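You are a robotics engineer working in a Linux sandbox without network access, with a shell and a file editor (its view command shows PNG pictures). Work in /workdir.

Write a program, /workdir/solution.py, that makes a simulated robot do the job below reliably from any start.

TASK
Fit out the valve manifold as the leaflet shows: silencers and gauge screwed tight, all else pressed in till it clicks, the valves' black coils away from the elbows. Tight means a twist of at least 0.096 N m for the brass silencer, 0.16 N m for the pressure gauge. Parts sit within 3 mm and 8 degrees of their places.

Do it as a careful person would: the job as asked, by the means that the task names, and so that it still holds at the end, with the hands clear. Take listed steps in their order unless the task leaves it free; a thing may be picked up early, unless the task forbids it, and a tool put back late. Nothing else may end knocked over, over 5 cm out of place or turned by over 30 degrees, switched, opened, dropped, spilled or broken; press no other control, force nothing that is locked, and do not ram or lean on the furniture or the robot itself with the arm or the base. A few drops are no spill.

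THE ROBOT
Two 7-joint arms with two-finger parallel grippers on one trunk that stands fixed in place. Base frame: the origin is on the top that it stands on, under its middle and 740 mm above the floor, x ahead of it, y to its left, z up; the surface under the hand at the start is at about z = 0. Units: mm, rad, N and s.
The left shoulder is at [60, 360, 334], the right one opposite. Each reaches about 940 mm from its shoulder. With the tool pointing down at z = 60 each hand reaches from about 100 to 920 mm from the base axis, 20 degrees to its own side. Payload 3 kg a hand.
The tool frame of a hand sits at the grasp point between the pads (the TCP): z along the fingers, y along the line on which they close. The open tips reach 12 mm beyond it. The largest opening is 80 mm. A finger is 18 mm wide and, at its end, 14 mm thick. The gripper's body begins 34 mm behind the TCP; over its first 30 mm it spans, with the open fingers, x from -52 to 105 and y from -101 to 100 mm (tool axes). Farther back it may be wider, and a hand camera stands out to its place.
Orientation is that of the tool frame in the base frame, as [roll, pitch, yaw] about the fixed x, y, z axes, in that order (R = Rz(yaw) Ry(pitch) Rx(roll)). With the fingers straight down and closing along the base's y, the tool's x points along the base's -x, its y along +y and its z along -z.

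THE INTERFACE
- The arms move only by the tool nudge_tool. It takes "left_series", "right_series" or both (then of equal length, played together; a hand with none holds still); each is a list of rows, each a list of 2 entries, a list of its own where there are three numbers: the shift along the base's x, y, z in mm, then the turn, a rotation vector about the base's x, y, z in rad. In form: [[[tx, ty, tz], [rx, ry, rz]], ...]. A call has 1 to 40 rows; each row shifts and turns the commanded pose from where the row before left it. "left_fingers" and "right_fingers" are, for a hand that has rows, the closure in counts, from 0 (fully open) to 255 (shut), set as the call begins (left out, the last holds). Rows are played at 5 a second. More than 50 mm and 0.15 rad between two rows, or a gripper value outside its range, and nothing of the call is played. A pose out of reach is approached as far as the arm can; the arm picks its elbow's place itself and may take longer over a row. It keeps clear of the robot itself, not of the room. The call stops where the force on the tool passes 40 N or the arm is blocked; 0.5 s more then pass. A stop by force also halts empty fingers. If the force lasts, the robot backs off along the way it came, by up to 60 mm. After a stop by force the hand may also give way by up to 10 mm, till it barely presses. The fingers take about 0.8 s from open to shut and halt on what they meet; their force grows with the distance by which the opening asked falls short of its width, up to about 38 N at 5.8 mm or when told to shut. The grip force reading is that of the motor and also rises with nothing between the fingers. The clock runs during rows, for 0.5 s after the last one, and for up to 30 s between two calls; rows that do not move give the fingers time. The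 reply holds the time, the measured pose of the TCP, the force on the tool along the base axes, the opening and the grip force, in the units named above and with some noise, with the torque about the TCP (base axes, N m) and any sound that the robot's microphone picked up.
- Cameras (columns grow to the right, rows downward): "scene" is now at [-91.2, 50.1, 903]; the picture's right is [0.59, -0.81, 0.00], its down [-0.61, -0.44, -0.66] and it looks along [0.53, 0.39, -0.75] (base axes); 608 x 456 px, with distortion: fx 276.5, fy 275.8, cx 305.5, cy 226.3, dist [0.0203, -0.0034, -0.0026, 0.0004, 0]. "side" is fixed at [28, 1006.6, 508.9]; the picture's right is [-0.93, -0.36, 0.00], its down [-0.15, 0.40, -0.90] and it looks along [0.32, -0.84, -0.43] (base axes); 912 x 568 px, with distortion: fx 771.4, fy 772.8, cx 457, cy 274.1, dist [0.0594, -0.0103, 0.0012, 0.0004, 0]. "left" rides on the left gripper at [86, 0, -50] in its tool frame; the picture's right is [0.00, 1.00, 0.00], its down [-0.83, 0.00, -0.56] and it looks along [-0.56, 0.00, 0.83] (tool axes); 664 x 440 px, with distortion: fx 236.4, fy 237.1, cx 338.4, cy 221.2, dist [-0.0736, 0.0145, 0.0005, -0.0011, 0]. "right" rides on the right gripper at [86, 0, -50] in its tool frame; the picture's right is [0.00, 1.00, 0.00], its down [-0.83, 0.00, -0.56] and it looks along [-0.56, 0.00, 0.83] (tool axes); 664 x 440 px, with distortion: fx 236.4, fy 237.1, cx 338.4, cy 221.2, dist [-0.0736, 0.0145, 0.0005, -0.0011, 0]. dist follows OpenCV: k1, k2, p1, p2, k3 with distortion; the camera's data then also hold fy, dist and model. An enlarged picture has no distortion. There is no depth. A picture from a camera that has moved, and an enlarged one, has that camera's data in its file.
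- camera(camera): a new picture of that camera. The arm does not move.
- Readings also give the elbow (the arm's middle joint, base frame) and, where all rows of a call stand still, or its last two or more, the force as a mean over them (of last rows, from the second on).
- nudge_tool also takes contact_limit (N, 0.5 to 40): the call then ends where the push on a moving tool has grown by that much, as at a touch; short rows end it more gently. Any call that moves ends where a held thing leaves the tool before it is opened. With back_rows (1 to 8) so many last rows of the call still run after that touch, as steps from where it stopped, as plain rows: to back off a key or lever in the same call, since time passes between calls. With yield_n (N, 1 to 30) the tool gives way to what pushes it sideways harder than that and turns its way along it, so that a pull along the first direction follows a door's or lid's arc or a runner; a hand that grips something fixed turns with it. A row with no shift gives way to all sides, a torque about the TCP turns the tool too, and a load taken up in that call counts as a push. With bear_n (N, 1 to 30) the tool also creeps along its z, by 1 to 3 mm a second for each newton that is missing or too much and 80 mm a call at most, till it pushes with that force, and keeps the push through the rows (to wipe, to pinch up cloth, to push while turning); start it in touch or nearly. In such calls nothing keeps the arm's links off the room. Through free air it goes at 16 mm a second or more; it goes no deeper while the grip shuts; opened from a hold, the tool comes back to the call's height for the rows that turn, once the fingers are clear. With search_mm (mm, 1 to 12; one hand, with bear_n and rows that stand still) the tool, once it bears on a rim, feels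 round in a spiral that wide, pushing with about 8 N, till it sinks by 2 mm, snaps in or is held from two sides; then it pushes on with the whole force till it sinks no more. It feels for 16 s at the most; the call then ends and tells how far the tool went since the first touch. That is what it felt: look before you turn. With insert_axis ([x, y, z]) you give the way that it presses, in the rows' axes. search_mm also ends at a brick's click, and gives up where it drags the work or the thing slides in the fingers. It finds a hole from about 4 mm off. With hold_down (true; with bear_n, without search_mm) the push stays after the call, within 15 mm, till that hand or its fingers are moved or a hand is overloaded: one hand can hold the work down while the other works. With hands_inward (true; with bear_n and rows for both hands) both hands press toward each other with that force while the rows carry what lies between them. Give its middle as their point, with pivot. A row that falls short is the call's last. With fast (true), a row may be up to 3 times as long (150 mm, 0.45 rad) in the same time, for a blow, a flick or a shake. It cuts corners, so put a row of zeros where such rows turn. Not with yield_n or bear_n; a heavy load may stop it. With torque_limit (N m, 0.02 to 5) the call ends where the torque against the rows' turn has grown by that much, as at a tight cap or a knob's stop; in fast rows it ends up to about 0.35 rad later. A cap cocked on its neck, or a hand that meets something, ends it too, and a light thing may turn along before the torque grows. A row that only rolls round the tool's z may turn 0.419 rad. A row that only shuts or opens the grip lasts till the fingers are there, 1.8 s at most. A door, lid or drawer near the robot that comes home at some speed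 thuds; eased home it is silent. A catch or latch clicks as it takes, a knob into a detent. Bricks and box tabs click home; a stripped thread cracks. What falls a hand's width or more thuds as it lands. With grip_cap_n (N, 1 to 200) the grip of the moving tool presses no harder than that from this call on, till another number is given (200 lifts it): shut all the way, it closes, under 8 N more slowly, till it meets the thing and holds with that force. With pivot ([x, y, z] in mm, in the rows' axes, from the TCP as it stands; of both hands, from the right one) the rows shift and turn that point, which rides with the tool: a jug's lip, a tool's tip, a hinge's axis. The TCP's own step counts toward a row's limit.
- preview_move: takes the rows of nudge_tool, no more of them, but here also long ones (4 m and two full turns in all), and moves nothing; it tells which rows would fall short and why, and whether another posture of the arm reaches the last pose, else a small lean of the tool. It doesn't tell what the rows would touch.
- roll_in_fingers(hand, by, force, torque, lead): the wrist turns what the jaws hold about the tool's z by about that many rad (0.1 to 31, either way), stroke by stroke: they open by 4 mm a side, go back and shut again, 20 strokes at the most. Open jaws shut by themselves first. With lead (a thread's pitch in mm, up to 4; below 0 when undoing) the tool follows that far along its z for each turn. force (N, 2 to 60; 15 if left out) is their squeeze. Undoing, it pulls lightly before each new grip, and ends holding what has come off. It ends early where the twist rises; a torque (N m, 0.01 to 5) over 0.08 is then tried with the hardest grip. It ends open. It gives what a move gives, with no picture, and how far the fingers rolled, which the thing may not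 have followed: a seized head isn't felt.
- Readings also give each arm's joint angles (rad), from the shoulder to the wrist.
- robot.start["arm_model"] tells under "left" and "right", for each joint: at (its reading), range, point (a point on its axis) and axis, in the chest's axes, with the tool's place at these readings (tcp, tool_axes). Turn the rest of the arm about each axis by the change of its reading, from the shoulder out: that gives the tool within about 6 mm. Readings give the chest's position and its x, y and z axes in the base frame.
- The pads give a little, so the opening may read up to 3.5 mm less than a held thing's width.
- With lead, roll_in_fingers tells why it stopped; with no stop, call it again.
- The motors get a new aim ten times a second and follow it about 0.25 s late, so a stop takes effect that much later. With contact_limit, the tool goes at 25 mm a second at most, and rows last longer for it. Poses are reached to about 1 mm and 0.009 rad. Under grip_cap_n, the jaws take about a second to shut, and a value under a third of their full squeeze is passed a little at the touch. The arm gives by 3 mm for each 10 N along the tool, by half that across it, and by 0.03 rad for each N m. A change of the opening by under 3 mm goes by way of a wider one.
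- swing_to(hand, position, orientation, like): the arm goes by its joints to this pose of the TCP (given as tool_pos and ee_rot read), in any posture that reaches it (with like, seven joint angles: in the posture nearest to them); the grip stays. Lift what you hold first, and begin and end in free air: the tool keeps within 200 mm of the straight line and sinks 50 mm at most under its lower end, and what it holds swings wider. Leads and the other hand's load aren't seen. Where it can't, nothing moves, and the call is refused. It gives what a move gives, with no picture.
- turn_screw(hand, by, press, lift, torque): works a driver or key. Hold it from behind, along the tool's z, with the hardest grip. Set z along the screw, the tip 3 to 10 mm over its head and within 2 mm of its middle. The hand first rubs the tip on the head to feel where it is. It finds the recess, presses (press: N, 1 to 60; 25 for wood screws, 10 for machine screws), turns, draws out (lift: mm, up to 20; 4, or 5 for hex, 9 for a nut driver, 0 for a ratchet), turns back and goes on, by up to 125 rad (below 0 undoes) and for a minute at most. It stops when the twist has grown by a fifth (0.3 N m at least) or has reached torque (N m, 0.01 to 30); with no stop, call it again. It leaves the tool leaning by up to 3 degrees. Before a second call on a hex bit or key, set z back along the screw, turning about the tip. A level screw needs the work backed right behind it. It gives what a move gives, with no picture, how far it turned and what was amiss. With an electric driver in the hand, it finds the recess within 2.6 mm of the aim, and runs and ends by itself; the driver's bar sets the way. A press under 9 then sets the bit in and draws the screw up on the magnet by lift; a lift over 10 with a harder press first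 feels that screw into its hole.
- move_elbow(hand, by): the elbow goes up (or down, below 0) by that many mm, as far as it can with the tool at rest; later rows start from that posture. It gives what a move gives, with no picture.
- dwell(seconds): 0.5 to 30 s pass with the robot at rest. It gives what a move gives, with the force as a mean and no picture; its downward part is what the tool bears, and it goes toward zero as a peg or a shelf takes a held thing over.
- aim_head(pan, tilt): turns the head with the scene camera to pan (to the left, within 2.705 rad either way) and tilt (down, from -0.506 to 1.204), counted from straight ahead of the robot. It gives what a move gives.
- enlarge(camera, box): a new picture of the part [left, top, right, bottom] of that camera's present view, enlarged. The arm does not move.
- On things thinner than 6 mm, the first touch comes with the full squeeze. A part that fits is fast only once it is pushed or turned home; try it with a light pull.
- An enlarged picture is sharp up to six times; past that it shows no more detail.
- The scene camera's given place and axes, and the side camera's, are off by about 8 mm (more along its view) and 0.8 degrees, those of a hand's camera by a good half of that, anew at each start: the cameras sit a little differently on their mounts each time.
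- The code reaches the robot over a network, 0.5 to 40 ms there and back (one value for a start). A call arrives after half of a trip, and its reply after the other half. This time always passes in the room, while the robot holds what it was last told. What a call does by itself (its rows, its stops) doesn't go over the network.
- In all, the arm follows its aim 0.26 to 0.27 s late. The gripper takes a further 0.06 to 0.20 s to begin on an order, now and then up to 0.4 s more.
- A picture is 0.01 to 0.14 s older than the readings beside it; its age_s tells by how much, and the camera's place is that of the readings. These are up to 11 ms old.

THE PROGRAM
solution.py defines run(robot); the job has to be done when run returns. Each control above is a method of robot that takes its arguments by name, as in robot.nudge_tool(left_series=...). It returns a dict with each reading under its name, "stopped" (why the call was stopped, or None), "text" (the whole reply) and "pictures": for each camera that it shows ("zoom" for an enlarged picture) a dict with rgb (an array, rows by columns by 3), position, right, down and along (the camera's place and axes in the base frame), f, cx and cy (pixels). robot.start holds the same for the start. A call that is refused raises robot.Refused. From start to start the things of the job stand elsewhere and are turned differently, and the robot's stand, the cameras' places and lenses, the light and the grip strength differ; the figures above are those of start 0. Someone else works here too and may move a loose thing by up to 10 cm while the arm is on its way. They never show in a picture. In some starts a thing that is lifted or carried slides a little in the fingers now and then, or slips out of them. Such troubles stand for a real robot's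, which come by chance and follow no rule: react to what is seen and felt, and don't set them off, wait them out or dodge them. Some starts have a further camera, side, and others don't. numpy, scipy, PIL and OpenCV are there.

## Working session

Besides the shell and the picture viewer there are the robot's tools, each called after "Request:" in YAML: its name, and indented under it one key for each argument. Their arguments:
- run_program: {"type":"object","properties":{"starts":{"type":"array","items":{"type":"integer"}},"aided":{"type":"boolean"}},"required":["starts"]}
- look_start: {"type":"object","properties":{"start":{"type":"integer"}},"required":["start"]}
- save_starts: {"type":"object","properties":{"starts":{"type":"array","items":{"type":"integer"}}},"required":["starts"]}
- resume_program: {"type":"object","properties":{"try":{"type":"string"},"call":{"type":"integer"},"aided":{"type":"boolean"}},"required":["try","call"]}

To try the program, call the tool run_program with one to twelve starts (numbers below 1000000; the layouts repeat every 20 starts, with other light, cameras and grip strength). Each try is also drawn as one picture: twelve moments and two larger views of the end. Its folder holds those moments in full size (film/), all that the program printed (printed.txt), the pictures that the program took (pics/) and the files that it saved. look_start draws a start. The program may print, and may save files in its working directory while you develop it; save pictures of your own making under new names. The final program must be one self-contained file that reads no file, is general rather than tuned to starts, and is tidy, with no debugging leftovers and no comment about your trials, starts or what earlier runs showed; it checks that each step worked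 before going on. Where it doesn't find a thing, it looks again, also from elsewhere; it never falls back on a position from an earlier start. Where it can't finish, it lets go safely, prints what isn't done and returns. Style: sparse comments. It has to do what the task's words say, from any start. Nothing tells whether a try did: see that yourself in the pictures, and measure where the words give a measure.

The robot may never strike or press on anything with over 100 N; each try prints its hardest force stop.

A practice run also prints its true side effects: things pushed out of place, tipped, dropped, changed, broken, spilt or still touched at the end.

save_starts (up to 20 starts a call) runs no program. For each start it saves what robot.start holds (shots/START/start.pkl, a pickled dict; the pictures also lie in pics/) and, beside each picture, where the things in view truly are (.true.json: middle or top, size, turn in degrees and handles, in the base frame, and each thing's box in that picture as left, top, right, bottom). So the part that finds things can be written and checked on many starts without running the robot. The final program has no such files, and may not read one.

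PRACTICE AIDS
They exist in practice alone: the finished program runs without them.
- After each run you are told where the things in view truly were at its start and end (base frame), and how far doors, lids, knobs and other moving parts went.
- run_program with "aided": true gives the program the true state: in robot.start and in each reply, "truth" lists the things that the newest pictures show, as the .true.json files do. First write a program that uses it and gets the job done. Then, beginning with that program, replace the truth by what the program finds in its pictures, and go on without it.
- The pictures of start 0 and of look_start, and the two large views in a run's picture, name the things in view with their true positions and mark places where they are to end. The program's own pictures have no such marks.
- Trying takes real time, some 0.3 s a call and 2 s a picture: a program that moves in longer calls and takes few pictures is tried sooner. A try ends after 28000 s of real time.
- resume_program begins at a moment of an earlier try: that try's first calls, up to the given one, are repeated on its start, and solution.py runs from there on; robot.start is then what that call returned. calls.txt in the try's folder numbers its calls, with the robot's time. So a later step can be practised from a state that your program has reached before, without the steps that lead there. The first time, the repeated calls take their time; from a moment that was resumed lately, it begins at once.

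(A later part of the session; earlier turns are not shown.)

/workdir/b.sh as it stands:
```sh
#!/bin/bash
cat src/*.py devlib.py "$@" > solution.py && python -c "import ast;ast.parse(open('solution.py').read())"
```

```bash
cd /workdir && cat src/d0_things.py src/da_kinds.py src/db_world.py src/g_world.py
```

```text
# ---------------------------------------------------------------- the things of the job

PLATE_HEIGHT = 26.0
STATIONS = (63, 27, -9, -45)
HOLES = np.array([[x, y, 0] for y in STATIONS for x in (-34, -1, 29)]
                 + [[-26, 109, 0], [26, 109, 0], [0, -103, 0]], float)
BORES = np.array([4.2, 4.7, 3.2] * 4 + [5.1, 5.1, 6.7])
CHAMFER = [1.0, 1.2]


WAYS = np.array([direction(137.5 * i, np.degrees(np.arccos(1 - (i + 0.5) / 80))) for i in range(160)])

# Ranges of hue, of chroma and of lightness against the bench.
COLOURS = {"bench": (118, 170, 0.135, 0.34, -9, 9), "blue": (100, 140, 0.38, 9, -9, 9),
           "green": (185, 240, 0.3, 9, -9, 9), "brass": (276, 302, 0.3, 9, -9, 9),
           "orange": (299, 338, 0.5, 9, -9, 9), "red": (343, 376, 0.5, 9, -9, 9),
           "black": (0, 440, -1, 0.16, -9, -0.35), "dark": (0, 440, -1, 0.11, -9, -0.05),
           "grey": (0, 440, -1, 0.125, -1.1, 0.75), "metal": (0, 440, -1, 0.125, -1.1, 9),
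           "cream": (0, 440, -1, 0.125, -0.7, 9), "paper": (0, 440, -1, 0.15, -0.5, 9),
           "robot": (0, 440, -1, 9, -9, 9)}
TINT = {name: number for number, name in enumerate(COLOURS)}
VIVID = [TINT[name] for name in ("green", "brass", "orange", "red")]


def ring(radius, z, n=24):
    angles = np.arange(n) * 2 * np.pi / n
    return np.c_[radius * np.cos(angles), radius * np.sin(angles), np.full(n, float(z))]


def rod(radius, low, high, bevels=(0, 0), n=24):
    return np.unique(np.vstack([ring(radius - bevels[0], low, n), ring(radius, low + bevels[0], n),
                                ring(radius, high - bevels[1], n), ring(radius - bevels[1], high, n)]), axis=0)


def block(low, high, bevel=0.0):
    return np.unique([corner for axis in np.eye(3) for corner in itertools.product(
        *zip(low + bevel * (1 - axis), high - bevel * (1 - axis)))], axis=0)


class Solid:
    """Convex pieces, each of one colour, in the thing's own frame."""

    def __init__(self, *pieces):
        self.tints = np.array([TINT[colour] for colour, _ in pieces])
        self.corners = [corners for _, corners in pieces]
        self.planes = [np.unique(ConvexHull(c).equations.round(5), axis=0) for c in self.corners]
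        self.hull = np.vstack(self.corners)
        self.low, self.high = self.hull.min(0), self.hull.max(0)
        self.middle, self.radius = (self.low + self.high) / 2, np.linalg.norm(self.high - self.low) / 2

    def depths(self, eyes, rays):
        """How many ray lengths ahead each piece is met."""
        met = []
        for planes in self.planes:
            slope = rays @ planes[:, :3].T + 1e-12
            t = -(eyes @ planes[:, :3].T + planes[:, 3]) / slope
            enter, leave = np.where(slope < 0, t, -np.inf).max(-1), np.where(slope > 0, t, np.inf).min(-1)
            met.append(np.where((enter < leave) & (leave > 0), enter, np.inf))
        return np.array(met)

    def looks(self):
        """Seen from each of the WAYS: points on it and just round it, their colours, which lie round it, their area."""
        cell, count = self.radius / 22, 240
        grid = np.stack(np.meshgrid(*[np.arange(-28, 29) * cell] * 2), -1)
        looks = []
        for way in WAYS:
            across = unit(np.cross(way, [0.6, 0.8, 0.01]))
            eyes = self.middle + grid @ [across, np.cross(way, across)] + way * self.radius
            met = self.depths(eyes, -way)
            away, nearest = ndimage.distance_transform_edt(np.isinf(met.min(0)), return_indices=True)
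            met = met[:, nearest[0], nearest[1]]
            chosen = np.argwhere(away < np.where(np.isin(self.tints[met.argmin(0)], VIVID), 4.5, 2.3))
            i, j = chosen[np.linspace(0, len(chosen) - 1, count).astype(int)].T
            met = met[:, i, j]
            looks.append((eyes[i, j] - met.min(0)[:, None] * way, self.tints[met.argmin(0)], away[i, j] > 0,
                          len(chosen) * cell ** 2 / count))
        points, colours, outside, areas = (np.array(column) for column in zip(*looks))
        counts = np.bincount(colours.ravel())
        rarity = np.clip(np.sqrt(counts.max() / counts[colours]), 1, 3)
        # Shadows look black and much looks like metal.
        trust = np.select([colours == TINT["metal"], colours == TINT["black"]], [0.7, rarity * rarity / 3], rarity)
        return points, colours, outside, areas[:, None] * trust


def sample(image, pixels):
    flat = pixels.reshape(len(pixels), -1, 2).astype(np.float32)
    values = cv2.remap(image, flat, None, cv2.INTER_LINEAR, borderMode=cv2.BORDER_REPLICATE)
    return values.reshape(pixels.shape[:-1] + image.shape[2:])


def depths(solid, T, view, pixels):
    camera = inverse(T) @ view.pose
    return solid.depths(camera[:3, 3], view.rays(pixels, camera))


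def outline(solid, T, view, spacing):
    """Points on the visible rims of a solid, their outward normals in the picture, and their pieces."""
    points, normals, pieces = [], [], []
    for k, corners in enumerate(solid.corners):
        pixels = view.project(apply(T, corners))
        hull = cv2.convexHull(pixels.astype(np.float32), returnPoints=False)[:, 0]
        hull = np.r_[hull, hull[0]]
        edges = np.diff(pixels[hull], axis=0)
        way = np.r_[0, np.cumsum(np.linalg.norm(edges, axis=1))]
        at = np.arange(spacing / 2, min(way[-1], 1500 * spacing), spacing)
        points.append(np.transpose([np.interp(at, way, c) for c in corners[hull].T]))
        normals.append(unit(edges[np.searchsorted(way, at) - 1])[:, ::-1] * [1, -1])
        pieces.append(np.full(len(at), k))
    points, normals, pieces = np.vstack(points), np.vstack(normals), np.concatenate(pieces)
    pixels = view.project(apply(T, points))
    both = np.array([pixels - normals, pixels + 1.5 * normals])
    inner, outer = np.moveaxis(depths(solid, T, view, both), 1, 0)
    near = inner[pieces, np.arange(len(pieces))]
    alike = np.isfinite(outer.min(0)) & (solid.tints[outer.argmin(0)] == solid.tints[pieces])
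    shown = view.shows(pixels, 4) & np.isfinite(near) & (near <= inner.min(0) + 0.05) & ~alike
    return points[shown], normals[shown], pieces[shown]


def find_edges(view, pixels, normals, reach):
    """Where, along each normal and within about reach pixels, the colour changes, and how surely."""
    steps = np.arange(-2 * reach - 2, 2 * reach + 2.1, 0.5)
    profile = np.log(sample(view.smooth, pixels[:, None] + steps[:, None] * normals[:, None]) + 14)
    light = profile.mean(2, keepdims=True)
    change = np.linalg.norm(np.gradient(profile - 0.72 * light, axis=1), axis=2) * 2
    merit = change * np.exp(-0.5 * (steps / reach) ** 2)
    peak = (change >= np.roll(change, 1, 1)) & (change > np.roll(change, -1, 1))
    k = np.clip((merit * peak).argmax(1), 1, len(steps) - 2)
    a, b, c = (change[np.arange(len(k)), k + i] for i in (-1, 0, 1))
    offsets = steps[k] + np.clip(0.25 * (a - c) / np.minimum(a - 2 * b + c, -1e-6), -0.5, 0.5)
    return offsets, np.clip((b - 0.008) / 0.03, 0, 1) * (np.abs(offsets) < 2 * reach)


class Kind(Solid):
    """A sort of part. Its origin lies on its seat, z points up from there and x towards a valve's coil.

    A hold is the axis that the fingers close along (None round a shaft), the box between them, and a cost.
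    """

    def __init__(self, name, pieces, holds, repeat=360, torque=0.0, lead=0.0, cues=(0,)):
        super().__init__(*pieces)
        self.name, self.holds, self.repeat, self.cues = name, holds, repeat, cues
        self.torque, self.lead = torque, lead
        self.stem = -self.low[2]
        self.skin = np.vstack([corners[::len(corners) // 24 + 1] for corners in self.corners])

    def surface(self):
        points, _, outside, _ = self.looks
        return np.vstack([self.hull, points[~outside][::25]])

    def centre(self, T):
        return T[:3, 3] + T[:3, :3] @ self.middle


def shaft(radius, low, high, cost=0.0):
    return None, [-radius, -radius, low], [radius, radius, high], cost


def module(name, height, pieces, upright_hold):
    pins = [("metal", rod(4.5, -12, 0, (1, 0))), ("metal", rod(3, -12, 0, (1, 0)) + 30 * X)]
    body = [-13, -9, 0], [43, 9, height]
    return Kind(name, pieces + pins, [(Y, *body, 0), (X, *body, 0.4), upright_hold])


def valve(colour):
    return module(colour + " valve", 34, [(colour, block([-13, -9, 0], [23, 9, 34], 0.6)),
                                          ("black", block([23, -9, 0], [43, 9, 42], 0.8))],
                  (Z, [-5, -5, -12], [5, 5, 34.5], 3))


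BLUE, ORANGE, GREEN = valve("blue"), valve("orange"), valve("green")
BLANK = module("blanking module", 18, [("cream", block([-13, -9, 0], [43, 9, 18], 0.6)),
                                       ("black", block([34.5, -9.1, 17], [38.5, 9.1, 18.1]))],
               (Z, [7, -9, 0], [24.5, 9, 18], 1.5))
SILENCER = Kind("silencer", [("brass", rod(9, 7.5, 37, (0, 1.5))), ("brass", rod(10.4, 0, 7.5, (0.3, 0.3), 6)),
                             ("brass", rod(4.8, -9, 0, (0.7, 0)))],
                [shaft(9, 8, 36), shaft(10.4, 0, 8, 0.8)], repeat=60, torque=0.096, lead=1.2)
GAUGE = Kind("gauge", [("black", rod(21, 12, 34, (2, 2), 48)), ("brass", rod(9.25, 0, 12, (0.3, 0), 6)),
                       ("brass", rod(6.5, -9, 0, (0.7, 0))), ("paper", rod(18.4, 33, 34.1, n=48))],
             [shaft(21, 14, 32), shaft(9.25, 0, 12, 1.5)], repeat=60, torque=0.16, lead=1.4, cues=(0, 3))
ELBOW = Kind("elbow", [("grey", rod(7, 0, 24, (0.3, 2))), ("grey", rod(4, -14, 0, (1, 0))),
                       ("grey", rod(6.1, 0, 13) @ turn(Y, 90) + 16 * Z),
                       ("blue", rod(6.1, 13, 15.5, (0.3, 0.3)) @ turn(Y, 90) + 16 * Z)],
             [shaft(7, 0, 22), shaft(4, -13, 0, 1.5), (X, [-15.5, -5, 11], [7, 5, 21], 1)], cues=(0, 3))
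PLUG = Kind("plug", [("red", rod(7, 0, 18)), ("red", rod(8, 18, 22, (0.3, 1))), ("red", rod(4, -12, 0, (1, 0)))],
            [shaft(7, 0, 18), shaft(8, 8, 22), shaft(4, -11, 0, 1.5)], repeat=1)
KINDS = (SILENCER, GAUGE, BLUE, ORANGE, BLANK, GREEN, ELBOW, PLUG)

# The leaflet's steps: what goes into which hole.
STEPS = [(SILENCER, 12), (SILENCER, 13), (GAUGE, 14), (BLUE, 1), (ORANGE, 4), (BLANK, 7), (GREEN, 10),
         (ELBOW, 0), (ELBOW, 3), (ELBOW, 9), (PLUG, 6)]

MANIFOLD = Solid(("metal", block([-48, -130, -26], [48, 130, 0], 1)), ("metal", block([-11, -146, -26], [11, 146, -18])))
HOLDER = Solid(("dark", block([-42, -108, 0], [42, 108, 20], 1)))
LEAFLET = Solid(("paper", np.array([[x, y, z] for y in (-210, 210) for x, z in ((0, 0), (193, 0), (193, 265))], float)))


def slab(low, high, material="robot"):
    return Solid((material, block(low, high)))


PEDESTAL = Solid(("robot", rod(85, 0, 330)))
# The workplace, from the bench under the manifold's middle: the bench's edge, the next table with what
# stands on it, its switch box, and the walls.
WORKPLACE = [slab([-600, 326, -5], [900, 1200, 0]), slab([-600, 343, 0], [228, 1200, 108]),
             slab([-600, 420, 0], [228, 1200, 170]), slab([-600, 343, 0], [-180, 1200, 390]),
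             slab([228, 350, 0], [340, 1200, 80]), slab([450, -1200, 0], [900, 1200, 900])]
REGION = np.array([[-130, -400, 0], [345, 322, 0]])
LEAFLET_REGION = np.array([[150, -650, 0], [300, 150, 0]])
SWEEPS = {"right": ((190, -80), (30, -90), (200, -300), (20, -290)), "left": ((200, 100), (220, 300), (60, 270))}
# What the arms keep out of till they have seen it: first by distance from the robot, then round the manifold.
UNSEEN = (100, 110), (540, 200), (620, 270), (690, 900)
UNSURVEYED = [slab([-130, -900, 0], [450, -400, 63]), slab([-130, -400, 0], [450, 330, 63]),
              Solid(("robot", LEAFLET.hull * [1, 2.5, 1] + [228, -265, 0]))]
PRINTED = Solid(("robot", LEAFLET.hull))


class Heights:
    """How high things stand over each square millimetre."""

    CORNER, SHAPE = np.array([-100, -700]), (900, 1600)

    def __init__(self, grid=None):
        self.grid = np.zeros(self.SHAPE, np.float32) if grid is None else grid

    def cells(self, points):
        return tuple(np.clip(points[..., k] - self.CORNER[k] + 0.5, 0, self.SHAPE[k] - 1).astype(int) for k in (0, 1))

    def plus(self, things):
        grid = self.grid.copy()
        for solid, T in things:
            rows, columns = self.cells(apply(T, solid.hull))
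            window = np.s_[rows.min():rows.max() + 1, columns.min():columns.max() + 1]
            eyes = np.dstack([*np.mgrid[window] + self.CORNER[:, None, None], np.full(grid[window].shape, 1000)])
            grid[window] = np.maximum(grid[window], 1000 - solid.depths(apply(inverse(T), eyes), -T[2, :3]).min(0))
        return Heights(grid)

    def widened(self, by):
        return Heights(cv2.dilate(self.grid, cv2.getStructuringElement(cv2.MORPH_ELLIPSE, (2 * by + 1,) * 2)))

    def bounds(self):
        """The most and the least that the heights may be."""
        return self.widened(2), Heights(cv2.erode(self.grid, np.ones((5, 5))))

    def under(self, points):
        return self.grid[self.cells(points)]

    def headroom(self, points):
        """How far the lowest of the points (..., n, 3) is above what stands under it."""
        return (points[..., 2] - self.under(points)).min(-1)

    def surface(self):
        """A search tree of points on the tops and sides of all that is tall."""
        filled = np.arange(70, 900, 10) <= self.widened(5).grid[::10, ::10, None]
        skin = np.argwhere(filled & ~ndimage.binary_erosion(filled, border_value=1))
        return cKDTree(skin * 10 + np.r_[self.CORNER, 70])


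# ---------------------------------------------------------------- what is where

class Part:
    """Its pose is None while it is held; hole is the manifold's hole that it stands in, fast or not yet."""

    def __init__(self, kind, T):
        self.kind, self.pose, self.hole, self.fast = kind, T, None, False
        self.moves, self.tries, self.doubted = 0, collections.Counter(), False


class World:
    """All that has been seen on the bench, and the ways of looking for it."""

    def __init__(self, rig):
        self.rig, self.parts, self.tones = rig, [], {}
        self.plate = self.site = self.fixed = self.ground = self.base = self.bare = None

    def things(self, but=()):
        return [(part.kind, part.pose) for part in self.parts if part.pose is not None and part not in but]

    def loose(self, kind=None):
        return [p for p in self.parts if p.hole is None and p.pose is not None and kind in (None, p.kind)]

    def missing(self, kind):
        return sum(k is kind for k, _ in STEPS) - sum(part.kind is kind for part in self.parts)

    def occupant(self, hole):
        return next((part for part in self.parts if part.hole == hole), None)

    def seat(self, hole):
        return self.plate @ pose(HOLES[hole])

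    def sight(self, view, but=()):
        pedestals = [(PEDESTAL, pose(arm.shoulder * [1, 1, 0])) for arm in self.rig.arms.values()]
        return Sight(view, self.tones[view.hand], pedestals + self.fixed + self.things(but))

    def assume(self, heights):
        self.base = heights
        self.rig.furniture = heights.surface()
        self.update()

    def update(self):
        """Travel keeps above what is known, and above any part that may have been moved unseen."""
        self.rig.floor = Heights(np.maximum(self.base.plus(self.things()).widened(15).grid, 55))

    # ---- the first look round

    def begin(self):
        rig = self.rig
        self.assume(Heights().plus([(slab([x, -700, 0], [800, 900, z]), np.eye(4)) for x, z in UNSEEN]))
        for hand in HANDS:
            rig.nudge(hand, (370 - rig.tool(hand)[2, 3]) * Z, **{hand + "_fingers": 0})
        for hand in HANDS:
            rig.park(hand)
        views = []
        for x, y in itertools.product((380, 300, 460), (230, 50, 350, 140, -80)):
            with contextlib.suppress(Trouble):
                seen = rig.sweep("right", np.array([x, y, 370]), np.array([[100, -300, 0], [600, 700, 0]]))
                views += seen
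                self.plate = find_manifold(seen)
            if self.plate is not None:
                break
        else:
            raise Trouble("the manifold was not found")
        self.site = self.plate[:3, 3] * [1, 1, 0]
        self.assume(Heights().plus([(solid, pose(self.site)) for solid in WORKPLACE + UNSURVEYED]))
        holes = []
        for hand in HANDS[::-1]:
            views += self.sweeps(hand)
            holes += self.views_of_holes(hand)
            self.tones[hand] = bench_tone([view for view in views if view.hand == hand])
        self.plate, error = calibrate(holes, self.plate, rig.mounts)
        DEBUG("plate", self.plate[:3, 3], error)  # DEV
        if error > 1:
            raise Trouble("the cameras could not be calibrated on the manifold")
        self.survey(views)

    def sweeps(self, hand, shift=(0, 0)):
        self.rig.park(OTHER[hand])
        TAG[0] = "sweep"  # DEV
        views = []
        for spot in SWEEPS[hand]:
            with contextlib.suppress(Trouble):
                views += self.rig.sweep(hand, self.site + np.r_[np.add(spot, shift), 360], self.site + REGION)
        return views

    def views_of_holes(self, hand):
        TAG[0] = "cal"  # DEV
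        views = []
        for k, (azimuth, far, y) in enumerate(((0, 300, 0), (60, 170, -20), (110, 300, 0), (180, 170, -10),
                                               (250, 300, 0), (300, 170, 20))):
            point = self.plate[:3, 3] + y * Y
            eyes = np.array([point + direction(azimuth + off, tilt) * far
                             for off in (0, 25, -25, 50, -50) for tilt in ((30, 20) if k % 3 else (5, 15))])
            with contextlib.suppress(Trouble):
                views.append(self.rig.look(hand, point, eyes, far * 0.95, np.arange(10) / 4, (15, 0, -15)[k % 3]))
        return views

    def survey(self, views):
        """Finds the leaflets, the holders, the parts that are loose and whatever else is in the way."""
        self.parts = [part for part in self.parts if part.hole is not None]
        self.fixed = [(MANIFOLD, self.plate)] + [(solid, pose(self.site)) for solid in WORKPLACE]
        sights = [self.sight(view) for view in views]
        for solid, region in [(LEAFLET, LEAFLET_REGION)] * 2 + [(HOLDER, REGION)] * 2:
            self.fixed.append((PRINTED if solid is LEAFLET else solid, find_fixture(solid, sights, self.site + region)))
            for sight in sights:
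                sight.add(*self.fixed[-1])
        self.ground = Heights().plus(self.fixed[:1] + self.fixed[-2:])
        known = Heights().plus(self.fixed + [(UNSURVEYED[0], pose(self.site))])
        self.assume(Heights(np.maximum(known.grid, 62)))
        self.gather(sights, self.site + REGION)
        others, self.bare = clutter([self.sight(view) for view in views], self.site + REGION)
        self.assume(Heights(np.maximum(known.grid, others.grid)))

    # ---- parts

    def gather(self, sights, region):
        """Searches the pictures for the missing parts and has a close look at each likely one."""
        hints = {}
        for kind in filter(self.missing, KINDS):
            found = search(kind, sights, region, self.ground, self.missing(kind))
            DEBUG(" hints", kind.name, [(kind.centre(T).round(), round(m, 2)) for T, m in found[:4]])  # DEV
            hints[kind] = [T for T, merit in found if merit > 0.4][:self.missing(kind) + 3]
            for T, sight in itertools.product(hints[kind][:self.missing(kind)], sights):
                sight.add(kind, T)
        while guesses := [Part(kind, hints[kind].pop(0)) for kind in hints
                          for _ in range(min(self.missing(kind), len(hints[kind])))]:
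            self.parts += guesses
            for part in sorted(guesses, key=lambda part: -part.pose[1, 3]):
                self.inspect(part)

    def hands_for(self, point):
        """Both hands, first the one that gets to a point more easily."""
        def effort(hand):
            far = np.linalg.norm((point - self.rig.arms[hand].shoulder)[:2])
            return max(abs(far - 520), 170) + 30 * (self.rig.tool(hand)[2, 3] > 380)
        return sorted(HANDS, key=effort)

    def close_view(self, part, earlier):
        """A picture of a part from a side that shows it well and that no earlier picture was taken from."""
        centre = part.kind.centre(part.pose)
        ways = np.array([direction(azimuth, tilt) for azimuth in range(0, 360, 30) for tilt in (20, 35)])
        lines = apply(part.pose, part.kind.skin[::4])[:, None] + ways[:, None, None] * np.arange(4, 120, 4)[:, None]
        costs = np.tile([0.4, 0], 12) + 5 * (self.base.plus(self.things([part])).headroom(lines) < 0).mean(1)
        for view in earlier:
            costs += 10 * np.maximum(ways @ unit(view.pose[:3, 3] - centre) - 0.7, 0)
        for hand in self.hands_for(centre):
            with contextlib.suppress(Trouble):
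                self.rig.park(OTHER[hand])
                return self.rig.look(hand, centre, centre + ways * 210, 170, costs)
        raise Trouble(f"no hand can look at the {part.kind.name}")

    def inspect(self, part):
        """Measures a loose part from close by; it is forgotten if it isn't there."""
        TAG[0] = "near"  # DEV
        kind, views = part.kind, [self.close_view(part, [])]
        for enough in (1.25, 0.95):
            views.append(self.close_view(part, views))
            sights = [self.sight(view, [part]) for view in views]
            spot = apply(part.pose, kind.corners[0]).mean(0)
            T = max(examine(kind, 0, spot, sights, self.ground, 5), mark(kind, part.pose, sights, self.ground),
                    key=lambda f: f[1])[0]
            part.pose, merit = polish(kind, T, sights, self.ground)
            if merit < 0.75 or merit > enough + 0.25 * (part.pose[2, 2] < 0.99 and len(views) < 3):
                break
        DEBUG(" seen", describe(kind, part.pose), merit, len(views))  # DEV
        if merit < 0.95:
            self.parts.remove(part)
        self.update()
        return part in self.parts

    def look_round(self, point):
        """Looks for the missing parts round a point, and notices the parts there that have been moved."""
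        TAG[0] = "round"  # DEV
        hand, views = self.hands_for(point)[0], []
        region = np.clip(point + [[-150], [150]], *(self.site + REGION))
        self.rig.park(OTHER[hand])
        for shift in ([40, -70], [-60, 0], [40, 70]):
            with contextlib.suppress(Trouble):
                views += self.rig.sweep(hand, np.r_[np.minimum(region.mean(0)[:2] + shift, self.site[:2] + 220), 350], region)
        for part in self.loose():
            centre = part.kind.centre(part.pose)
            near = [self.sight(view, [part]) for view in views if view.shows(view.project(centre), 20)]
            if len(near) > 1 and mark(part.kind, part.pose, near, stiffness=(3,) * 6)[1] < 0.7:
                self.parts.remove(part)
        self.gather([self.sight(view) for view in views], region)

    def complete(self, kind):
        """Looks all over the bench again, from other places each time, till a loose part of a kind is known."""
        for _ in range(3):
            if not self.loose(kind):
                self.survey([view for hand in HANDS for view in self.sweeps(hand, RNG.uniform(-50, 30, 2))])
        if not self.loose(kind):
            raise Hopeless(f"no {kind.name} is to be found")
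```

```bash
cd /workdir && cat devlib.py dg mock.py; ./b.sh; python -c "import solution"
```

```text
import pickle,time,json
np.set_printoptions(precision=2,suppress=True,linewidth=200)
LOG=[]; TAG=["-"]; TRUTH=[None]
def keep(v,tag,**k):
    d={a:b for a,b in v.__dict__.items() if a in('rgb','hand','tool','opening','hands','f','centre','size')}
    d['rgb']=cv2.imencode('.jpg',d['rgb'],[cv2.IMWRITE_JPEG_QUALITY,97,cv2.IMWRITE_JPEG_SAMPLING_FACTOR,cv2.IMWRITE_JPEG_SAMPLING_FACTOR_444])[1]; d.update(tag=tag,**k); LOG.append(d); return v
JOB=[]
def save():
    pickle.dump(LOG,open('log.pkl','wb'))
    if JOB:
        w=JOB[0].world; pickle.dump(dict(mounts=w.rig.mounts,plate=w.plate,tones=w.tones,fixed=[T for _,T in w.fixed or []],parts=[(p.kind.name,p.pose,p.hole,p.fast) for p in w.parts],base=None if w.base is None else w.base.grid.astype(np.float16),bare=None if w.bare is None else w.bare.grid>0,parked=w.rig.parked),open('world.pkl','wb'))
MAN={0:(295,300),1:(245,150),2:(245,150),3:(295,150),4:(245,150),5:(245,150),6:(295,200),7:(295,200),8:(245,250),9:(295,200),10:(245,150),11:(295,250),12:(245,350),13:(245,150),14:(295,150),15:(245,200),16:(245,150),17:(295,150),18:(245,150),19:(245,250)}
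LX=[435.0,413.6,496.3,536.5,512.0,454.5,359.7,451.1,441.6,377.6,543.1,457.5,326.3,523.1,515.4,413.7,330.0,530.8,534.2,435.5]
LY=[518,525.1,452.8,307.9,434.7,406.6,396.3,497.9,505.7,496.1,395.2,528.6,473,309.4,338.4,523.9,420.7,305.8,428,511.4]
def which(robot): return int(np.argmin(np.hypot(np.array(LX)-robot.start['left_tool_pos'][0],np.array(LY)-robot.start['left_tool_pos'][1])))
T0=time.time()
def DEBUG(*a):
    def f(x): return f"{x:.2f}" if isinstance(x,(float,np.floating)) else str(x).replace('np.float64','').replace('np.float32','').replace('array','')
    with open('debug.txt','a') as o: __import__('builtins').print(f"{time.time()-T0:.0f} #{len(LOG)}",*map(f,a),file=o)
def local(A,B,axes):
    d=difference(A,B); return np.r_[d[:3]@axes,np.degrees(d[3:]@axes)].round(1)
LONG={'blue valve':'blue valve','orange valve':'orange valve','green valve':'green valve','blanking module':'blanking module','silencer':'brass silencer','gauge':'pressure gauge','elbow':'elbow connector','plug':'stop plug'}
def describe(kind,T):
    c=kind.centre(T)+(T[:3,0]*1.25 if kind.name=='elbow' else 0); tilt=np.degrees(np.arccos(np.clip(T[2,2],-1,1))); yaw=np.degrees(np.arctan2(T[1,0],T[0,0]))
    out=f"{kind.name} {c.round(1)} t{tilt:.1f} y{yaw:.0f}"
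    ts=[t for t in (LOG[-1].get('truth') or [] if LOG else []) if t['name']==LONG[kind.name]]
    if ts:
        t=min(ts,key=lambda t:np.linalg.norm(t['centre']-c)); out+=f" ERR{(c-t['centre']).round(1)} t{t.get('tilt')} y{(t.get('yaw',0)+270)%360-180:.0f}"
    return out
GAPS=[]
NCALL=[0]
def NOTE(name,args,r):
    NCALL[0]+=1
    extra={k:str(v)[:150] for k,v in r.items() if v is not None and ' times; ' not in k and 'allow a turn' not in k and not k.startswith(('left_','right_','chest','head','text','time','pictures','truth','arm_model'))}
    if extra:
        h='left' if args.get('hand')=='left' or 'left_series' in args else 'right'
        DEBUG("      call",NCALL[0],name,h,r.get(h+'_tool_pos'),r.get(h+'_contact_force'),r.get(h+'_wrist_torque'),r.get(h+'_opening'),extra)
def SAY(*a):
    DEBUG(f"[c{NCALL[0]}]",*a)
import builtins
def print(*a,**k):
    if '__file__' in globals() and 'load' in __file__ or not JOB or str(a[0]).startswith(('Not fitted','The manifold','Giving')): builtins.print(*a,**k)
    if JOB: DEBUG(*a)
#!/bin/bash
# dg run [from] [count]
grep -v "hints\| times; \|allow a turn.*}$\|swing dev" runs/$1/debug.txt | sed 's/; the commanded pose [^'"'"']*//; s/the force on the tool changed by as much as was asked/LIMIT/' | cut -c1-${W:-200} | tail -n +${2:-1} | head -${3:-60}
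from plan0 import *
import plan0, load
g=load.__dict__
class Mock:
    Refused=KeyboardInterrupt
    def __init__(s,rig): s.rig=rig; s.start=rig.robot.start; s.st=dict(s.start); s.cmd={h:rig.tool(h) for h in HANDS}; s.want=None
    def put(s,h,T,q): s.st.update({h+'_joint angles':q,h+'_tool_pos':T[:3,3],h+'_ee_rot':Rotation.from_matrix(T[:3,:3]).as_euler('xyz')}); s.cmd[h]=T
    def rep(s,**k): return {**s.st,'stopped':None,**k}
    def swing_to(s,hand,position,orientation,like): s.put(hand,pose(position,Rotation.from_euler('xyz',orientation).as_matrix()),np.array(like)); return s.rep()
    def nudge_tool(s,**k):
        h='left' if 'left_series' in k else 'right'; T=s.cmd[h]; q=np.array(s.st[h+'_joint angles']); extra={}
        rows=k[h+'_series']
        if k.get('contact_limit',0)>15: rows=rows[:4]; extra['heard']='snap'
        for r in rows:
            T=stepped(T,np.ravel(r)*1.); q1=s.rig.arms[h].follow(T[None],q[None])[0]
            if np.isnan(q1[0]): DEBUG('OUT OF REACH',h,T[:3,3],q)
            else: q=q1
        s.put(h,T,q)
        if h+'_fingers' in k:
            o=80*(1-k[h+'_fingers']/255); s.st[h+'_opening']=o if o>1 else s.want or 0
        return s.rep(**extra)
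    def roll_in_fingers(s,**k): return s.rep(stopped='rose to the torque')
    def enlarge(s,camera,box): return {'pictures':{'zoom':s.start['pictures'][camera]}}
g['keep']=lambda *a,**k:None; World.sight=lambda *a:None; g['mark']=lambda k,T,*a,**o:(T,1.5-T[2,3]/1e3-abs(T[1,0])/10); g['fit_held']=lambda k,T,*a:(T,1.5)
def insp(w,p): w.close_view(p,[]); return True
World.inspect=insp; World.begin=lambda w:None; g['NOTE']=lambda *a:None
od=Job.descend
def de(j,v): j.rig.robot.want=v.grip.width-1; od(j,v)
Job.descend=de
for s in map(int,sys.argv[1:]):
    w=world_of(s); j=Job(w.rig.robot); j.rig=w.rig; j.world=w; w.rig.robot=Mock(w.rig); out=[]; t0=time.time()
    g['DEBUG']=lambda *a:open(f'/tmp/mock{s}.txt','a').write(' '.join(map(str,a))+'\n'); DEBUG=g['DEBUG']; open(f'/tmp/mock{s}.txt','w')
    for h in HANDS: w.rig.robot.put(h,w.rig.arms[h].tcp(w.rig.parked[h])[0],w.rig.parked[h]); w.rig.aims[h]=w.rig.robot.cmd[h]
    w.rig.state=w.rig.robot.rep()
    def say(*a):
        DEBUG(*a)
        if a[0]=='pick': out.append('\n  '[:0]+a[1].split()[0][:3]+a[2][0]+'R'*a[7]+'A'*a[8])
        if a[0] in('pass','put','fasten'): out.append(a[0])
        if a[0]=='TROUBLE': out.append(f'!{a[1]}!')
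    g['SAY']=say; g['print']=lambda *a:None
    try: j.work()
    except Hopeless as e: out=out[:40]+[str(e)]
    j.finish(); sys.stdout.write(f"{s} {time.time()-t0:.0f}s {' '.join(out)} {j.undone()}\n"); sys.stdout.flush()
```

Request:
run_program:
  starts: [10,11,2]
  aided: true

```text
start 10: the program ran to its end; ended at 986 s after 280 calls; force stops 0; side effects: air valve orange is still touched; picture: runs/021_start10/film.png
truly, at the start (base frame, mm): blue valve middle [326.0, 217.0, 27.0], turned 23.0 degrees; orange valve middle [205.0, 349.0, 27.0], turned 127.0 degrees; green valve middle [319.0, 313.0, 27.0], turned -124.0 degrees; blanking module middle [301.0, 385.0, 15.0], turned 49.0 degrees; elbow connector middle [518.0, -75.0, 19.0], turned 113.0 degrees; elbow connector middle [295.0, -80.0, 19.0], turned 53.0 degrees; elbow connector middle [329.0, 95.0, 19.0], turned 103.0 degrees; stop plug middle [483.0, -149.0, 17.0], turned 118.0 degrees; brass silencer middle [306.0, 2.0, 23.0], turned 60.0 degrees; brass silencer middle [346.0, 25.0, 23.0], turned 174.0 degrees; pressure gauge middle [404.0, -63.0, 33.0], turned -89.0 degrees; leaflet middle [572.0, 174.0, 133.0], turned -89.0 degrees; third main switch middle [570.0, 543.0, 8.0], turned to 90.0 degrees (shut 0.0, open 90.0); valve holder middle [405.0, 275.0, 10.0], turned -90.0 degrees; fitting holder middle [402.0, 19.0, 10.0], turned -89.0 degrees; output flange middle [410.0, -170.0, 7.0], turned -90.0 degrees
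truly, at the end (base frame, mm): blue valve middle [264.0, 213.0, 41.0], turned -90.0 degrees; orange valve middle [399.0, 461.0, 176.0], turned 160.0 degrees; green valve middle [319.0, 313.0, 27.0], turned -124.0 degrees; blanking module middle [301.0, 385.0, 15.0], turned 49.0 degrees; elbow connector middle [518.0, -75.0, 19.0], turned 113.0 degrees; elbow connector middle [295.0, -80.0, 19.0], turned 53.0 degrees; elbow connector middle [329.0, 95.0, 19.0], turned 103.0 degrees; stop plug middle [483.0, -149.0, 17.0], turned 118.0 degrees; brass silencer middle [276.0, 259.0, 41.0], turned -37.0 degrees; brass silencer middle [224.0, 259.0, 41.0], turned 167.0 degrees; pressure gauge middle [250.0, 47.0, 39.0], turned 96.0 degrees; valve holder middle [405.0, 275.0, 10.0], turned -90.0 degrees; third main switch middle [570.0, 543.0, 8.0], turned to 90.0 degrees (shut 0.0, open 90.0); leaflet middle [572.0, 174.0, 133.0], turned -89.0 degrees; leaflet middle [574.0, -390.0, 133.0], turned -90.0 degrees; pin carrier middle [405.0, -265.0, 29.0], turned -75.0 degrees
truly, parts that move: third main switch turns from 0 (shut) to 90 (open) degrees: 90 at the start, 90 to 90 on the way, 90 at the end
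Giving up: the orange valve could not be fitted.
Not fitted: orange valve, blanking module, green valve, elbow, elbow, elbow, plug

start 11: the program ran to its end; ended at 600 s after 263 calls; force stops 0; side effects: none; picture: runs/021_start11/film.png
truly, at the start (base frame, mm): blue valve middle [399.0, 538.0, 27.0], turned -54.0 degrees; orange valve middle [288.0, 521.0, 27.0], turned -159.0 degrees; green valve middle [381.0, 366.0, 27.0], turned 9.0 degrees; blanking module middle [455.0, 297.0, 23.0], turned -90.0 degrees; elbow connector middle [382.0, 267.0, 19.0], turned 94.0 degrees; elbow connector middle [382.0, 229.0, 19.0], turned -6.0 degrees; elbow connector middle [460.0, 530.0, 19.0], turned 69.0 degrees; stop plug middle [503.0, -7.0, 17.0], turned 69.0 degrees; brass silencer middle [391.0, 96.0, 23.0], turned -18.0 degrees; brass silencer middle [384.0, 146.0, 23.0], turned -94.0 degrees; pressure gauge middle [372.0, 3.0, 22.0], turned 142.0 degrees; valve holder middle [455.0, 375.0, 10.0], turned -90.0 degrees; leaflet middle [624.0, 250.0, 133.0], turned -90.0 degrees; output flange middle [460.0, -70.0, 7.0], turned -90.0 degrees; third main switch middle [621.0, 642.0, 8.0], turned to 90.0 degrees (shut 0.0, open 90.0); fitting holder middle [455.0, 125.0, 10.0], turned -90.0 degrees
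truly, at the end (base frame, mm): blue valve middle [399.0, 538.0, 27.0], turned -54.0 degrees; orange valve middle [288.0, 521.0, 27.0], turned -159.0 degrees; green valve middle [381.0, 366.0, 27.0], turned 9.0 degrees; blanking module middle [455.0, 297.0, 23.0], turned -90.0 degrees; elbow connector middle [382.0, 267.0, 19.0], turned 94.0 degrees; elbow connector middle [382.0, 229.0, 19.0], turned -6.0 degrees; elbow connector middle [460.0, 530.0, 19.0], turned 69.0 degrees; stop plug middle [503.0, -7.0, 17.0], turned 69.0 degrees; brass silencer middle [230.0, 10.0, 23.0], turned 29.0 degrees; brass silencer middle [300.0, 39.0, 23.0], turned -180.0 degrees; pressure gauge middle [372.0, 3.0, 22.0], turned 142.0 degrees; leaflet middle [624.0, -290.0, 133.0], turned -90.0 degrees; knurled nut middle [475.0, -305.0, 12.0], turned -90.0 degrees; knurled nut middle [475.0, -245.0, 12.0], turned -90.0 degrees; pin carrier middle [455.0, -165.0, 29.0], turned -75.0 degrees; knurled nut middle [475.0, -365.0, 12.0], turned -90.0 degrees
truly, parts that move: third main switch turns from 0 (shut) to 90 (open) degrees: 90 at the start, 90 to 90 on the way, 90 at the end
Giving up: the silencer could not be fitted.
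Not fitted: silencer, silencer, gauge, blue valve, orange valve, blanking module, green valve, elbow, elbow, elbow, plug

start 2: the program ran to its end; ended at 1055 s after 197 calls; force stops 0; side effects: none; picture: runs/021_start2/film.png
truly, at the start (base frame, mm): blue valve middle [373.0, 436.0, 27.0], turned 48.0 degrees; orange valve middle [308.0, 374.0, 27.0], turned -4.0 degrees; green valve middle [405.0, 301.0, 35.0], turned -90.0 degrees; blanking module middle [328.0, 169.0, 15.0], turned -105.0 degrees; elbow connector middle [291.0, -123.0, 19.0], turned 56.0 degrees; elbow connector middle [498.0, -115.0, 19.0], turned -13.0 degrees; elbow connector middle [337.0, 257.0, 7.0], turned 43.0 degrees; stop plug middle [317.0, 105.0, 7.0], turned -83.0 degrees; brass silencer middle [409.0, -122.0, 23.0], turned -94.0 degrees; brass silencer middle [346.0, -50.0, 9.0], turned 122.0 degrees; pressure gauge middle [313.0, 4.0, 21.0], turned -59.0 degrees; third main switch middle [571.0, 542.0, 8.0], turned to 90.0 degrees (shut 0.0, open 90.0); leaflet middle [572.0, 190.0, 133.0], turned -92.0 degrees; valve holder middle [405.0, 275.0, 10.0], turned -90.0 degrees; fitting holder middle [410.0, 34.0, 10.0], turned -90.0 degrees; output flange middle [410.0, -170.0, 7.0], turned -90.0 degrees
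truly, at the end (base frame, mm): blue valve middle [373.0, 436.0, 27.0], turned 48.0 degrees; orange valve middle [308.0, 374.0, 27.0], turned -4.0 degrees; green valve middle [405.0, 301.0, 35.0], turned -90.0 degrees; blanking module middle [328.0, 169.0, 15.0], turned -105.0 degrees; elbow connector middle [291.0, -123.0, 19.0], turned 56.0 degrees; elbow connector middle [498.0, -115.0, 19.0], turned -13.0 degrees; elbow connector middle [337.0, 257.0, 7.0], turned 43.0 degrees; stop plug middle [317.0, 105.0, 7.0], turned -83.0 degrees; brass silencer middle [224.0, 259.0, 41.0], turned -34.0 degrees; brass silencer middle [191.0, -70.0, 9.0], turned -91.0 degrees; pressure gauge middle [313.0, 4.0, 21.0], turned -59.0 degrees; leaflet middle [574.0, -390.0, 133.0], turned -90.0 degrees; pin carrier middle [405.0, -265.0, 29.0], turned -75.0 degrees; knurled nut middle [425.0, -345.0, 12.0], turned -90.0 degrees; knurled nut middle [425.0, -405.0, 12.0], turned -90.0 degrees; brass cam middle [310.0, -265.0, 10.0], turned -40.0 degrees
truly, parts that move: third main switch turns from 0 (shut) to 90 (open) degrees: 90 at the start, 90 to 90 on the way, 90 at the end
Giving up: the silencer could not be fitted.
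Not fitted: silencer, gauge, blue valve, orange valve, blanking module, green valve, elbow, elbow, elbow, plug
```

```bash
cd /workdir && grep -n "pick" runs/021_start10/debug.txt | head -1; W=230 ./dg 021_start10 13 90
```

```text
24:443 #61 [c112] pick silencer [346.   25.5  22.6] t0.3 y-7 ERR[-0.   0.5 -0.4] t0 y-96 right 0.70 18 31.00 0.30 False False
443 #61 [c112] pick silencer [346.   25.5  22.6] t0.3 y-7 ERR[-0.   0.5 -0.4] t0 y-96 right 0.70 18 31.00 0.30 False False
476 #62 [c115]  hover 1.49 [ 0.1 -0.3 -0.1  0.   0.   0. ]
498 #63    held 1.38 1.37 [-0.1 -0.3  0.1 -0.  -0.1  0.1] [ 0.  -0.4 -0.1  0.2 -1.   0.7]
498 #63 [c121] held silencer [346.3  24.7  91. ] t0.3 y-7 ERR[-0.7 -0.3 -1. ] t0 y-96 1.38 17.30
499 #63 [c121] onward 0.64 inf
499 #63 [c121] insert right 0.64 27.00 0.07 [ 0.59 -0.28 27.56]
519 #64    held 1.16 1.16 [-0.2 -0.1  0.2 -0.2 -0.1 -0. ] [-0.1 -0.   0.  -0.2 -1.2 -0.1]
519 #64 [c125] held silencer [223.1 260.   74.5] t0.3 y-22 ERR[-0.9  0.  -1.5] t0 y-111 1.16 17.30
530 #64       call 127 nudge_tool right [224.3, 259.0, 57.7] [0.2, 0.8, 0.9] [-0.03, 0.04, -0.01] 17.30 {'stopped': "stopped in row 7 (right hand): LIMIT's line, as far along as t", 'stopped in row 7 (right hand)': "the force on t
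530 #64 [c127]  lowered 5.07 [0.2 0.8 0.9]
547 #64       call 128 nudge_tool right [224.3, 259.0, 57.6] [0.2, 1.1, 1.1] [-0.01, -0.02, 0.02] 17.30 {'stopped': 'stopped in row 11 (right hand): it sank and bears again, or is held from two sides', 'the right tool went since t
547 #64 [c128]  searched 5.17 [0.2 1.1 1.1] [-0.4  0.3  3.8  0.3 -0.2 -0.4]
691 #64       call 129 roll_in_fingers right [224.0, 259.1, 56.8] [0.7, -0.4, 0.3] [-0.01, -0.01, 0.0] 28.70 {'fingers rolled': '8.029', 'strokes': '8'}
842 #64       call 130 roll_in_fingers right [224.4, 258.0, 55.8] [-0.9, -0.1, -1.0] [0.01, 0.01, -0.02] 28.60 {'fingers rolled': '7.33', 'strokes': '7'}
993 #64       call 131 roll_in_fingers right [224.0, 258.8, 54.9] [1.0, 0.2, -0.4] [-0.03, 0.0, 0.03] 28.60 {'fingers rolled': '8.203', 'strokes': '8'}
1000 #65 [c134]  judged silencer [224.  259.2  40.7] t0.0 y1 ERR[ 0.   0.2 -0.3] t0 y-22 1.57 0.74 0.02 False
1003 #65 [c134] fasten silencer [224.  259.2  40.7] t0.0 y1 ERR[ 0.   0.2 -0.3] t0 y-22 right 0.67
1064 #65       call 140 roll_in_fingers right [224.7, 258.7, 57.5] [-0.3, 0.2, -0.8] [-0.03, -0.01, -0.02] 28.40 {'stopped': 'the twist at the wrist rose to the torque asked for', 'fingers rolled': '2.705', 'strokes': '4'}
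1070 #66 [c143]  judged silencer [224.1 259.1  40.8] t0.0 y-19 ERR[ 0.1  0.1 -0.2] t0 y-103 1.51 0.79 0.02 True
1082 #66 [c143] pick silencer [306.    2.3  22.3] t0.6 y4 ERR[-0.   0.3 -0.7] t0 y150 right 0.12 18 31.00 0.63 False False
1098 #67 [c147]  hover 1.50 [-0.1 -0.1 -0.1  0.  -0.  -0.1]
1115 #68    held 1.57 1.56 [ -0.7  -0.6   0.   -0.    0.  -40.1] [ -1.   -0.9   0.    0.7  -0.6 -40.5]
1115 #68 [c153] held silencer [306.4   2.9  88.7] t0.5 y44 ERR[ 0.4  0.9 -1.3] t0 y150 1.57 17.20
1116 #68 [c153] onward 0.12 inf
1116 #68 [c153] insert right 0.12 27.00 0.30 [-1.34  0.21 23.42]
1132 #69    held 1.45 1.44 [  0.2  -0.1   0.    0.4   0.  -40.1] [  0.3  -0.3  -0.2   1.5  -1.2 -40.6]
1132 #69 [c157] held silencer [275.3 258.7  74. ] t0.1 y-61 ERR[ 0.3 -0.3 -1. ] t1 y45 1.45 17.20
1137 #69       call 159 nudge_tool right [275.2, 259.3, 55.5] [0.3, -0.4, -0.9] [0.01, 0.02, -0.01] 17.20 {'stopped': "stopped in row 6 (right hand): LIMIT's line, as far along as t", 'stopped in row 6 (right hand)': "the force on
1137 #69 [c159]  lowered 2.95 [ 0.3 -0.4 -0.9]
1145 #69       call 160 nudge_tool right [275.5, 259.0, 53.5] [0.4, -0.7, -0.5] [-0.04, -0.04, 0.01] 17.20 {'stopped': 'stopped in row 11 (right hand): it sank and bears again, or is held from two sides', 'the right tool went sinc
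1145 #69 [c160]  searched 4.95 [ 0.4 -0.7 -0.5] [ 0.6 -0.3  4.  -0.2 -0.1 -0.4]
1253 #69       call 161 roll_in_fingers right [276.2, 258.7, 50.8] [1.0, 0.7, 0.5] [0.0, 0.02, -0.02] 28.30 {'fingers rolled': '19.373', 'strokes': '7'}
1327 #69       call 162 roll_in_fingers right [276.1, 259.5, 49.7] [-0.1, 0.2, -0.2] [-0.01, 0.02, 0.01] 28.40 {'stopped': 'the twist at the wrist rose to the torque asked for', 'fingers rolled': '5.603', 'strokes': '5'}
1336 #70 [c165]  judged silencer [276.1 259.1  40.4] t0.0 y20 ERR[ 0.1  0.1 -0.6] t0 y53 1.53 0.43 0.02 True
1343 #70 [c165] pick gauge [404.6 -63.7  32.5] t2.1 y19 ERR[ 0.6 -0.7 -0.5] t0 y1 right 0.10 42 55.00 2.13 False False
1360 #71 [c169]  hover 1.64 [-0.3  0.3 -0.1 -0.  -0.  -0. ]
1378 #72    held 1.11 1.15 [-0.3 -0.4 -0.5 -0.5 -0.5  0. ] [-1.  -0.7 -0.7 -0.1 -2.2 -0.3]
1378 #72 [c175] held gauge [405.8 -63.1  88.4] t1.6 y19 ERR[ 0.8 -0.1  0.4] t0 y1 1.11 41.40
1378 #72 [c175] onward 0.04 inf
1378 #72 [c175] insert right 0.04 51.00 0.55 [ 0.22 -0.06 25.09]
1406 #73    held 1.63 1.61 [ -0.4  -0.1   0.2   0.4  -0.7 -19.9] [ -1.1  -0.2   0.4   0.8  -1.7 -19.4]
1406 #73 [c179] held gauge [250.1  46.6  72.2] t0.7 y-141 ERR[ 0.1 -0.4  0.2] t2 y-179 1.63 41.40
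1418 #73       call 181 nudge_tool right [250.0, 47.1, 56.8] [0.5, -0.4, 0.2] [-0.02, 0.01, -0.01] 41.40 {'stopped': "stopped in row 6 (right hand): LIMIT's line, as far along as t", 'stopped in row 6 (right hand)': "the force on 
1418 #73 [c181]  lowered 3.45 [ 0.5 -0.4  0.2]
1436 #73       call 182 nudge_tool right [250.0, 47.1, 56.8] [1.0, -1.4, 0.7] [0.06, -0.01, 0.01] 41.40 {'stopped': 'stopped in row 11 (right hand): it sank and bears again, or is held from two sides', 'the right tool went since t
1436 #73 [c182]  searched 3.45 [ 1.  -1.4  0.7] [ 0.1 -0.1  5.5 -0.  -0.2  0.9]
1580 #73       call 183 roll_in_fingers right [250.0, 46.8, 53.4] [-0.1, -0.2, 0.1] [0.02, -0.01, -0.03] 64.00 {'fingers rolled': '16.581', 'strokes': '6'}
1692 #73       call 184 roll_in_fingers right [250.4, 46.8, 51.4] [-0.1, 0.6, 0.2] [-0.01, 0.02, -0.03] 63.80 {'stopped': 'the twist at the wrist rose to the torque asked for', 'fingers rolled': '8.116', 'strokes': '5'}
1702 #74 [c187]  judged gauge [249.8  47.1  38.8] t0.0 y20 ERR[-0.2  0.1 -0.2] t0 y-174 1.09 0.29 0.03 True
1706 #74 [c187] pick blue valve [326.4 216.8  26.7] t0.6 y112 ERR[ 0.4 -0.2 -0.3] t0 y113 right 1.64 18.00 31.00 0.63 False False
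1719 #75 [c190]  hover 1.55 [-0.1  0.3 -0.1 -0.  -0.1  0.4]
1738 #76    held 1.35 1.35 [-0.9  0.2  0.1  0.4  0.2  0.3] [-0.9  0.4  0.1  0.1  0.3  0.3]
1738 #76 [c196] held blue valve [325.7 216.3  92.9] t1.0 y112 ERR[-0.3  1.3 -1.1] t0 y112 1.35 18.00
1738 #76 [c196] onward 1.52 inf
1738 #76 [c196] insert right 1.52 22.50 0.22 [14.12  0.14 27.14]
1749 #77    held 1.39 1.38 [-0.3  0.1  0.1 -0.  -0.2  0.3] [-0.4  0.2  0.2 -0.2 -0.4  0.4]
1749 #77 [c200] held blue valve [264.9 212.8  76.2] t0.2 y-0 ERR[ 0.9 -0.2 -0.8] t1 y0 1.39 18.00
1754 #77       call 202 nudge_tool right [263.5, 212.8, 63.2] [0.0, -3.5, -0.2] [-0.05, 0.03, -0.06] 18.00 {'stopped': "stopped in row 5 (right hand): LIMIT's line, as far along as t", 'stopped in row 5 (right hand)': "the force o
1754 #77 [c202]  lowered 1.99 [ 0.  -3.5 -0.2]
1766 #77       call 203 nudge_tool right [263.7, 213.5, 56.9] [1.1, -1.3, 0.0] [-0.08, -0.06, -0.09] 18.00 {'stopped': 'stopped in row 11 (right hand): it sank and bears again, or is held from two sides', 'the right tool went sinc
1766 #77 [c203]  searched 8.29 [ 1.1 -1.3  0. ] [ 0.8  0.2  3.7 -0.6 -0.4 -0.2]
1772 #77       call 204 nudge_tool right [264.2, 213.5, 52.6] [-0.1, -7.5, 17.9] [-0.11, 0.16, -0.03] 18.00 {'heard': 'snap'}
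1772 #77 [c204]  pressed [-0.1 -7.5 17.9] -0.59 True
1778 #78 [c208]  judged blue valve [264.  213.1  41.5] t0.0 y0 ERR[-0.   0.1  0.5] t0 y0 1.47 0.46 0.09 True
1783 #78 [c208] pick orange valve [205.1 348.7  26. ] t0.8 y-143 ERR[ 0.1 -0.3 -1. ] t0 y-143 left 14.08 18.00 31.00 15.69 False False
1800 #79 [c213]  hover 1.57 [-0.8 -0.7  0.1  0.  -0.  -0.1]
1811 #80    held 1.17 1.15 [-0.9 -0.2 -0.7 -0.1  0.5  0.1] [-0.7 -0.4 -0.8  0.2  0.8  0.1]
1811 #80 [c219] held orange valve [206.6 348.7  93.4] t0.6 y-143 ERR[-0.4 -0.3 -0.6] t0 y-143 1.17 17.80
1812 #80 [c219] onward inf inf
1813 #80 [c219] put 0.45 [181.86 -72.91  39.2 ]
1824 #80 orange valve: swing_to was refused: it found no way there; nothing moved
1824 #80 [c220] TROUBLE swing_to was refused: it found no way there; nothing moved
1826 #80 [c221] put 0.45 [181.86 -72.91  39.2 ]
1831 #80 orange valve: swing_to was refused: it found no way there; nothing moved
1831 #80 [c221] TROUBLE swing_to was refused: it found no way there; nothing moved
1834 #80 [c222] put 0.45 [181.86 -72.91  39.2 ]
1841 #80 orange valve: swing_to was refused: it found no way there; nothing moved
1841 #80 [c222] TROUBLE swing_to was refused: it found no way there; nothing moved
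1844 #80 [c223] put 0.45 [181.86 -72.91  39.2 ]
1851 #80 orange valve: swing_to was refused: it found no way there; nothing moved
1851 #80 [c223] TROUBLE swing_to was refused: it found no way there; nothing moved
1853 #80 [c224] put 0.45 [181.86 -72.91  39.2 ]
1861 #80 orange valve: swing_to was refused: it found no way there; nothing moved
1861 #80 [c224] TROUBLE swing_to was refused: it found no way there; nothing moved
1863 #80 [c225] put 0.45 [181.86 -72.91  39.2 ]
1874 #80 orange valve: swing_to was refused: it found no way there; nothing moved
1874 #80 [c225] TROUBLE swing_to was refused: it found no way there; nothing moved
1876 #80 [c226] put 0.45 [181.86 -72.91  39.2 ]
1880 #80 orange valve: swing_to was refused: it found no way there; nothing moved
1880 #80 [c226] TROUBLE swing_to was refused: it found no way there; nothing moved
```

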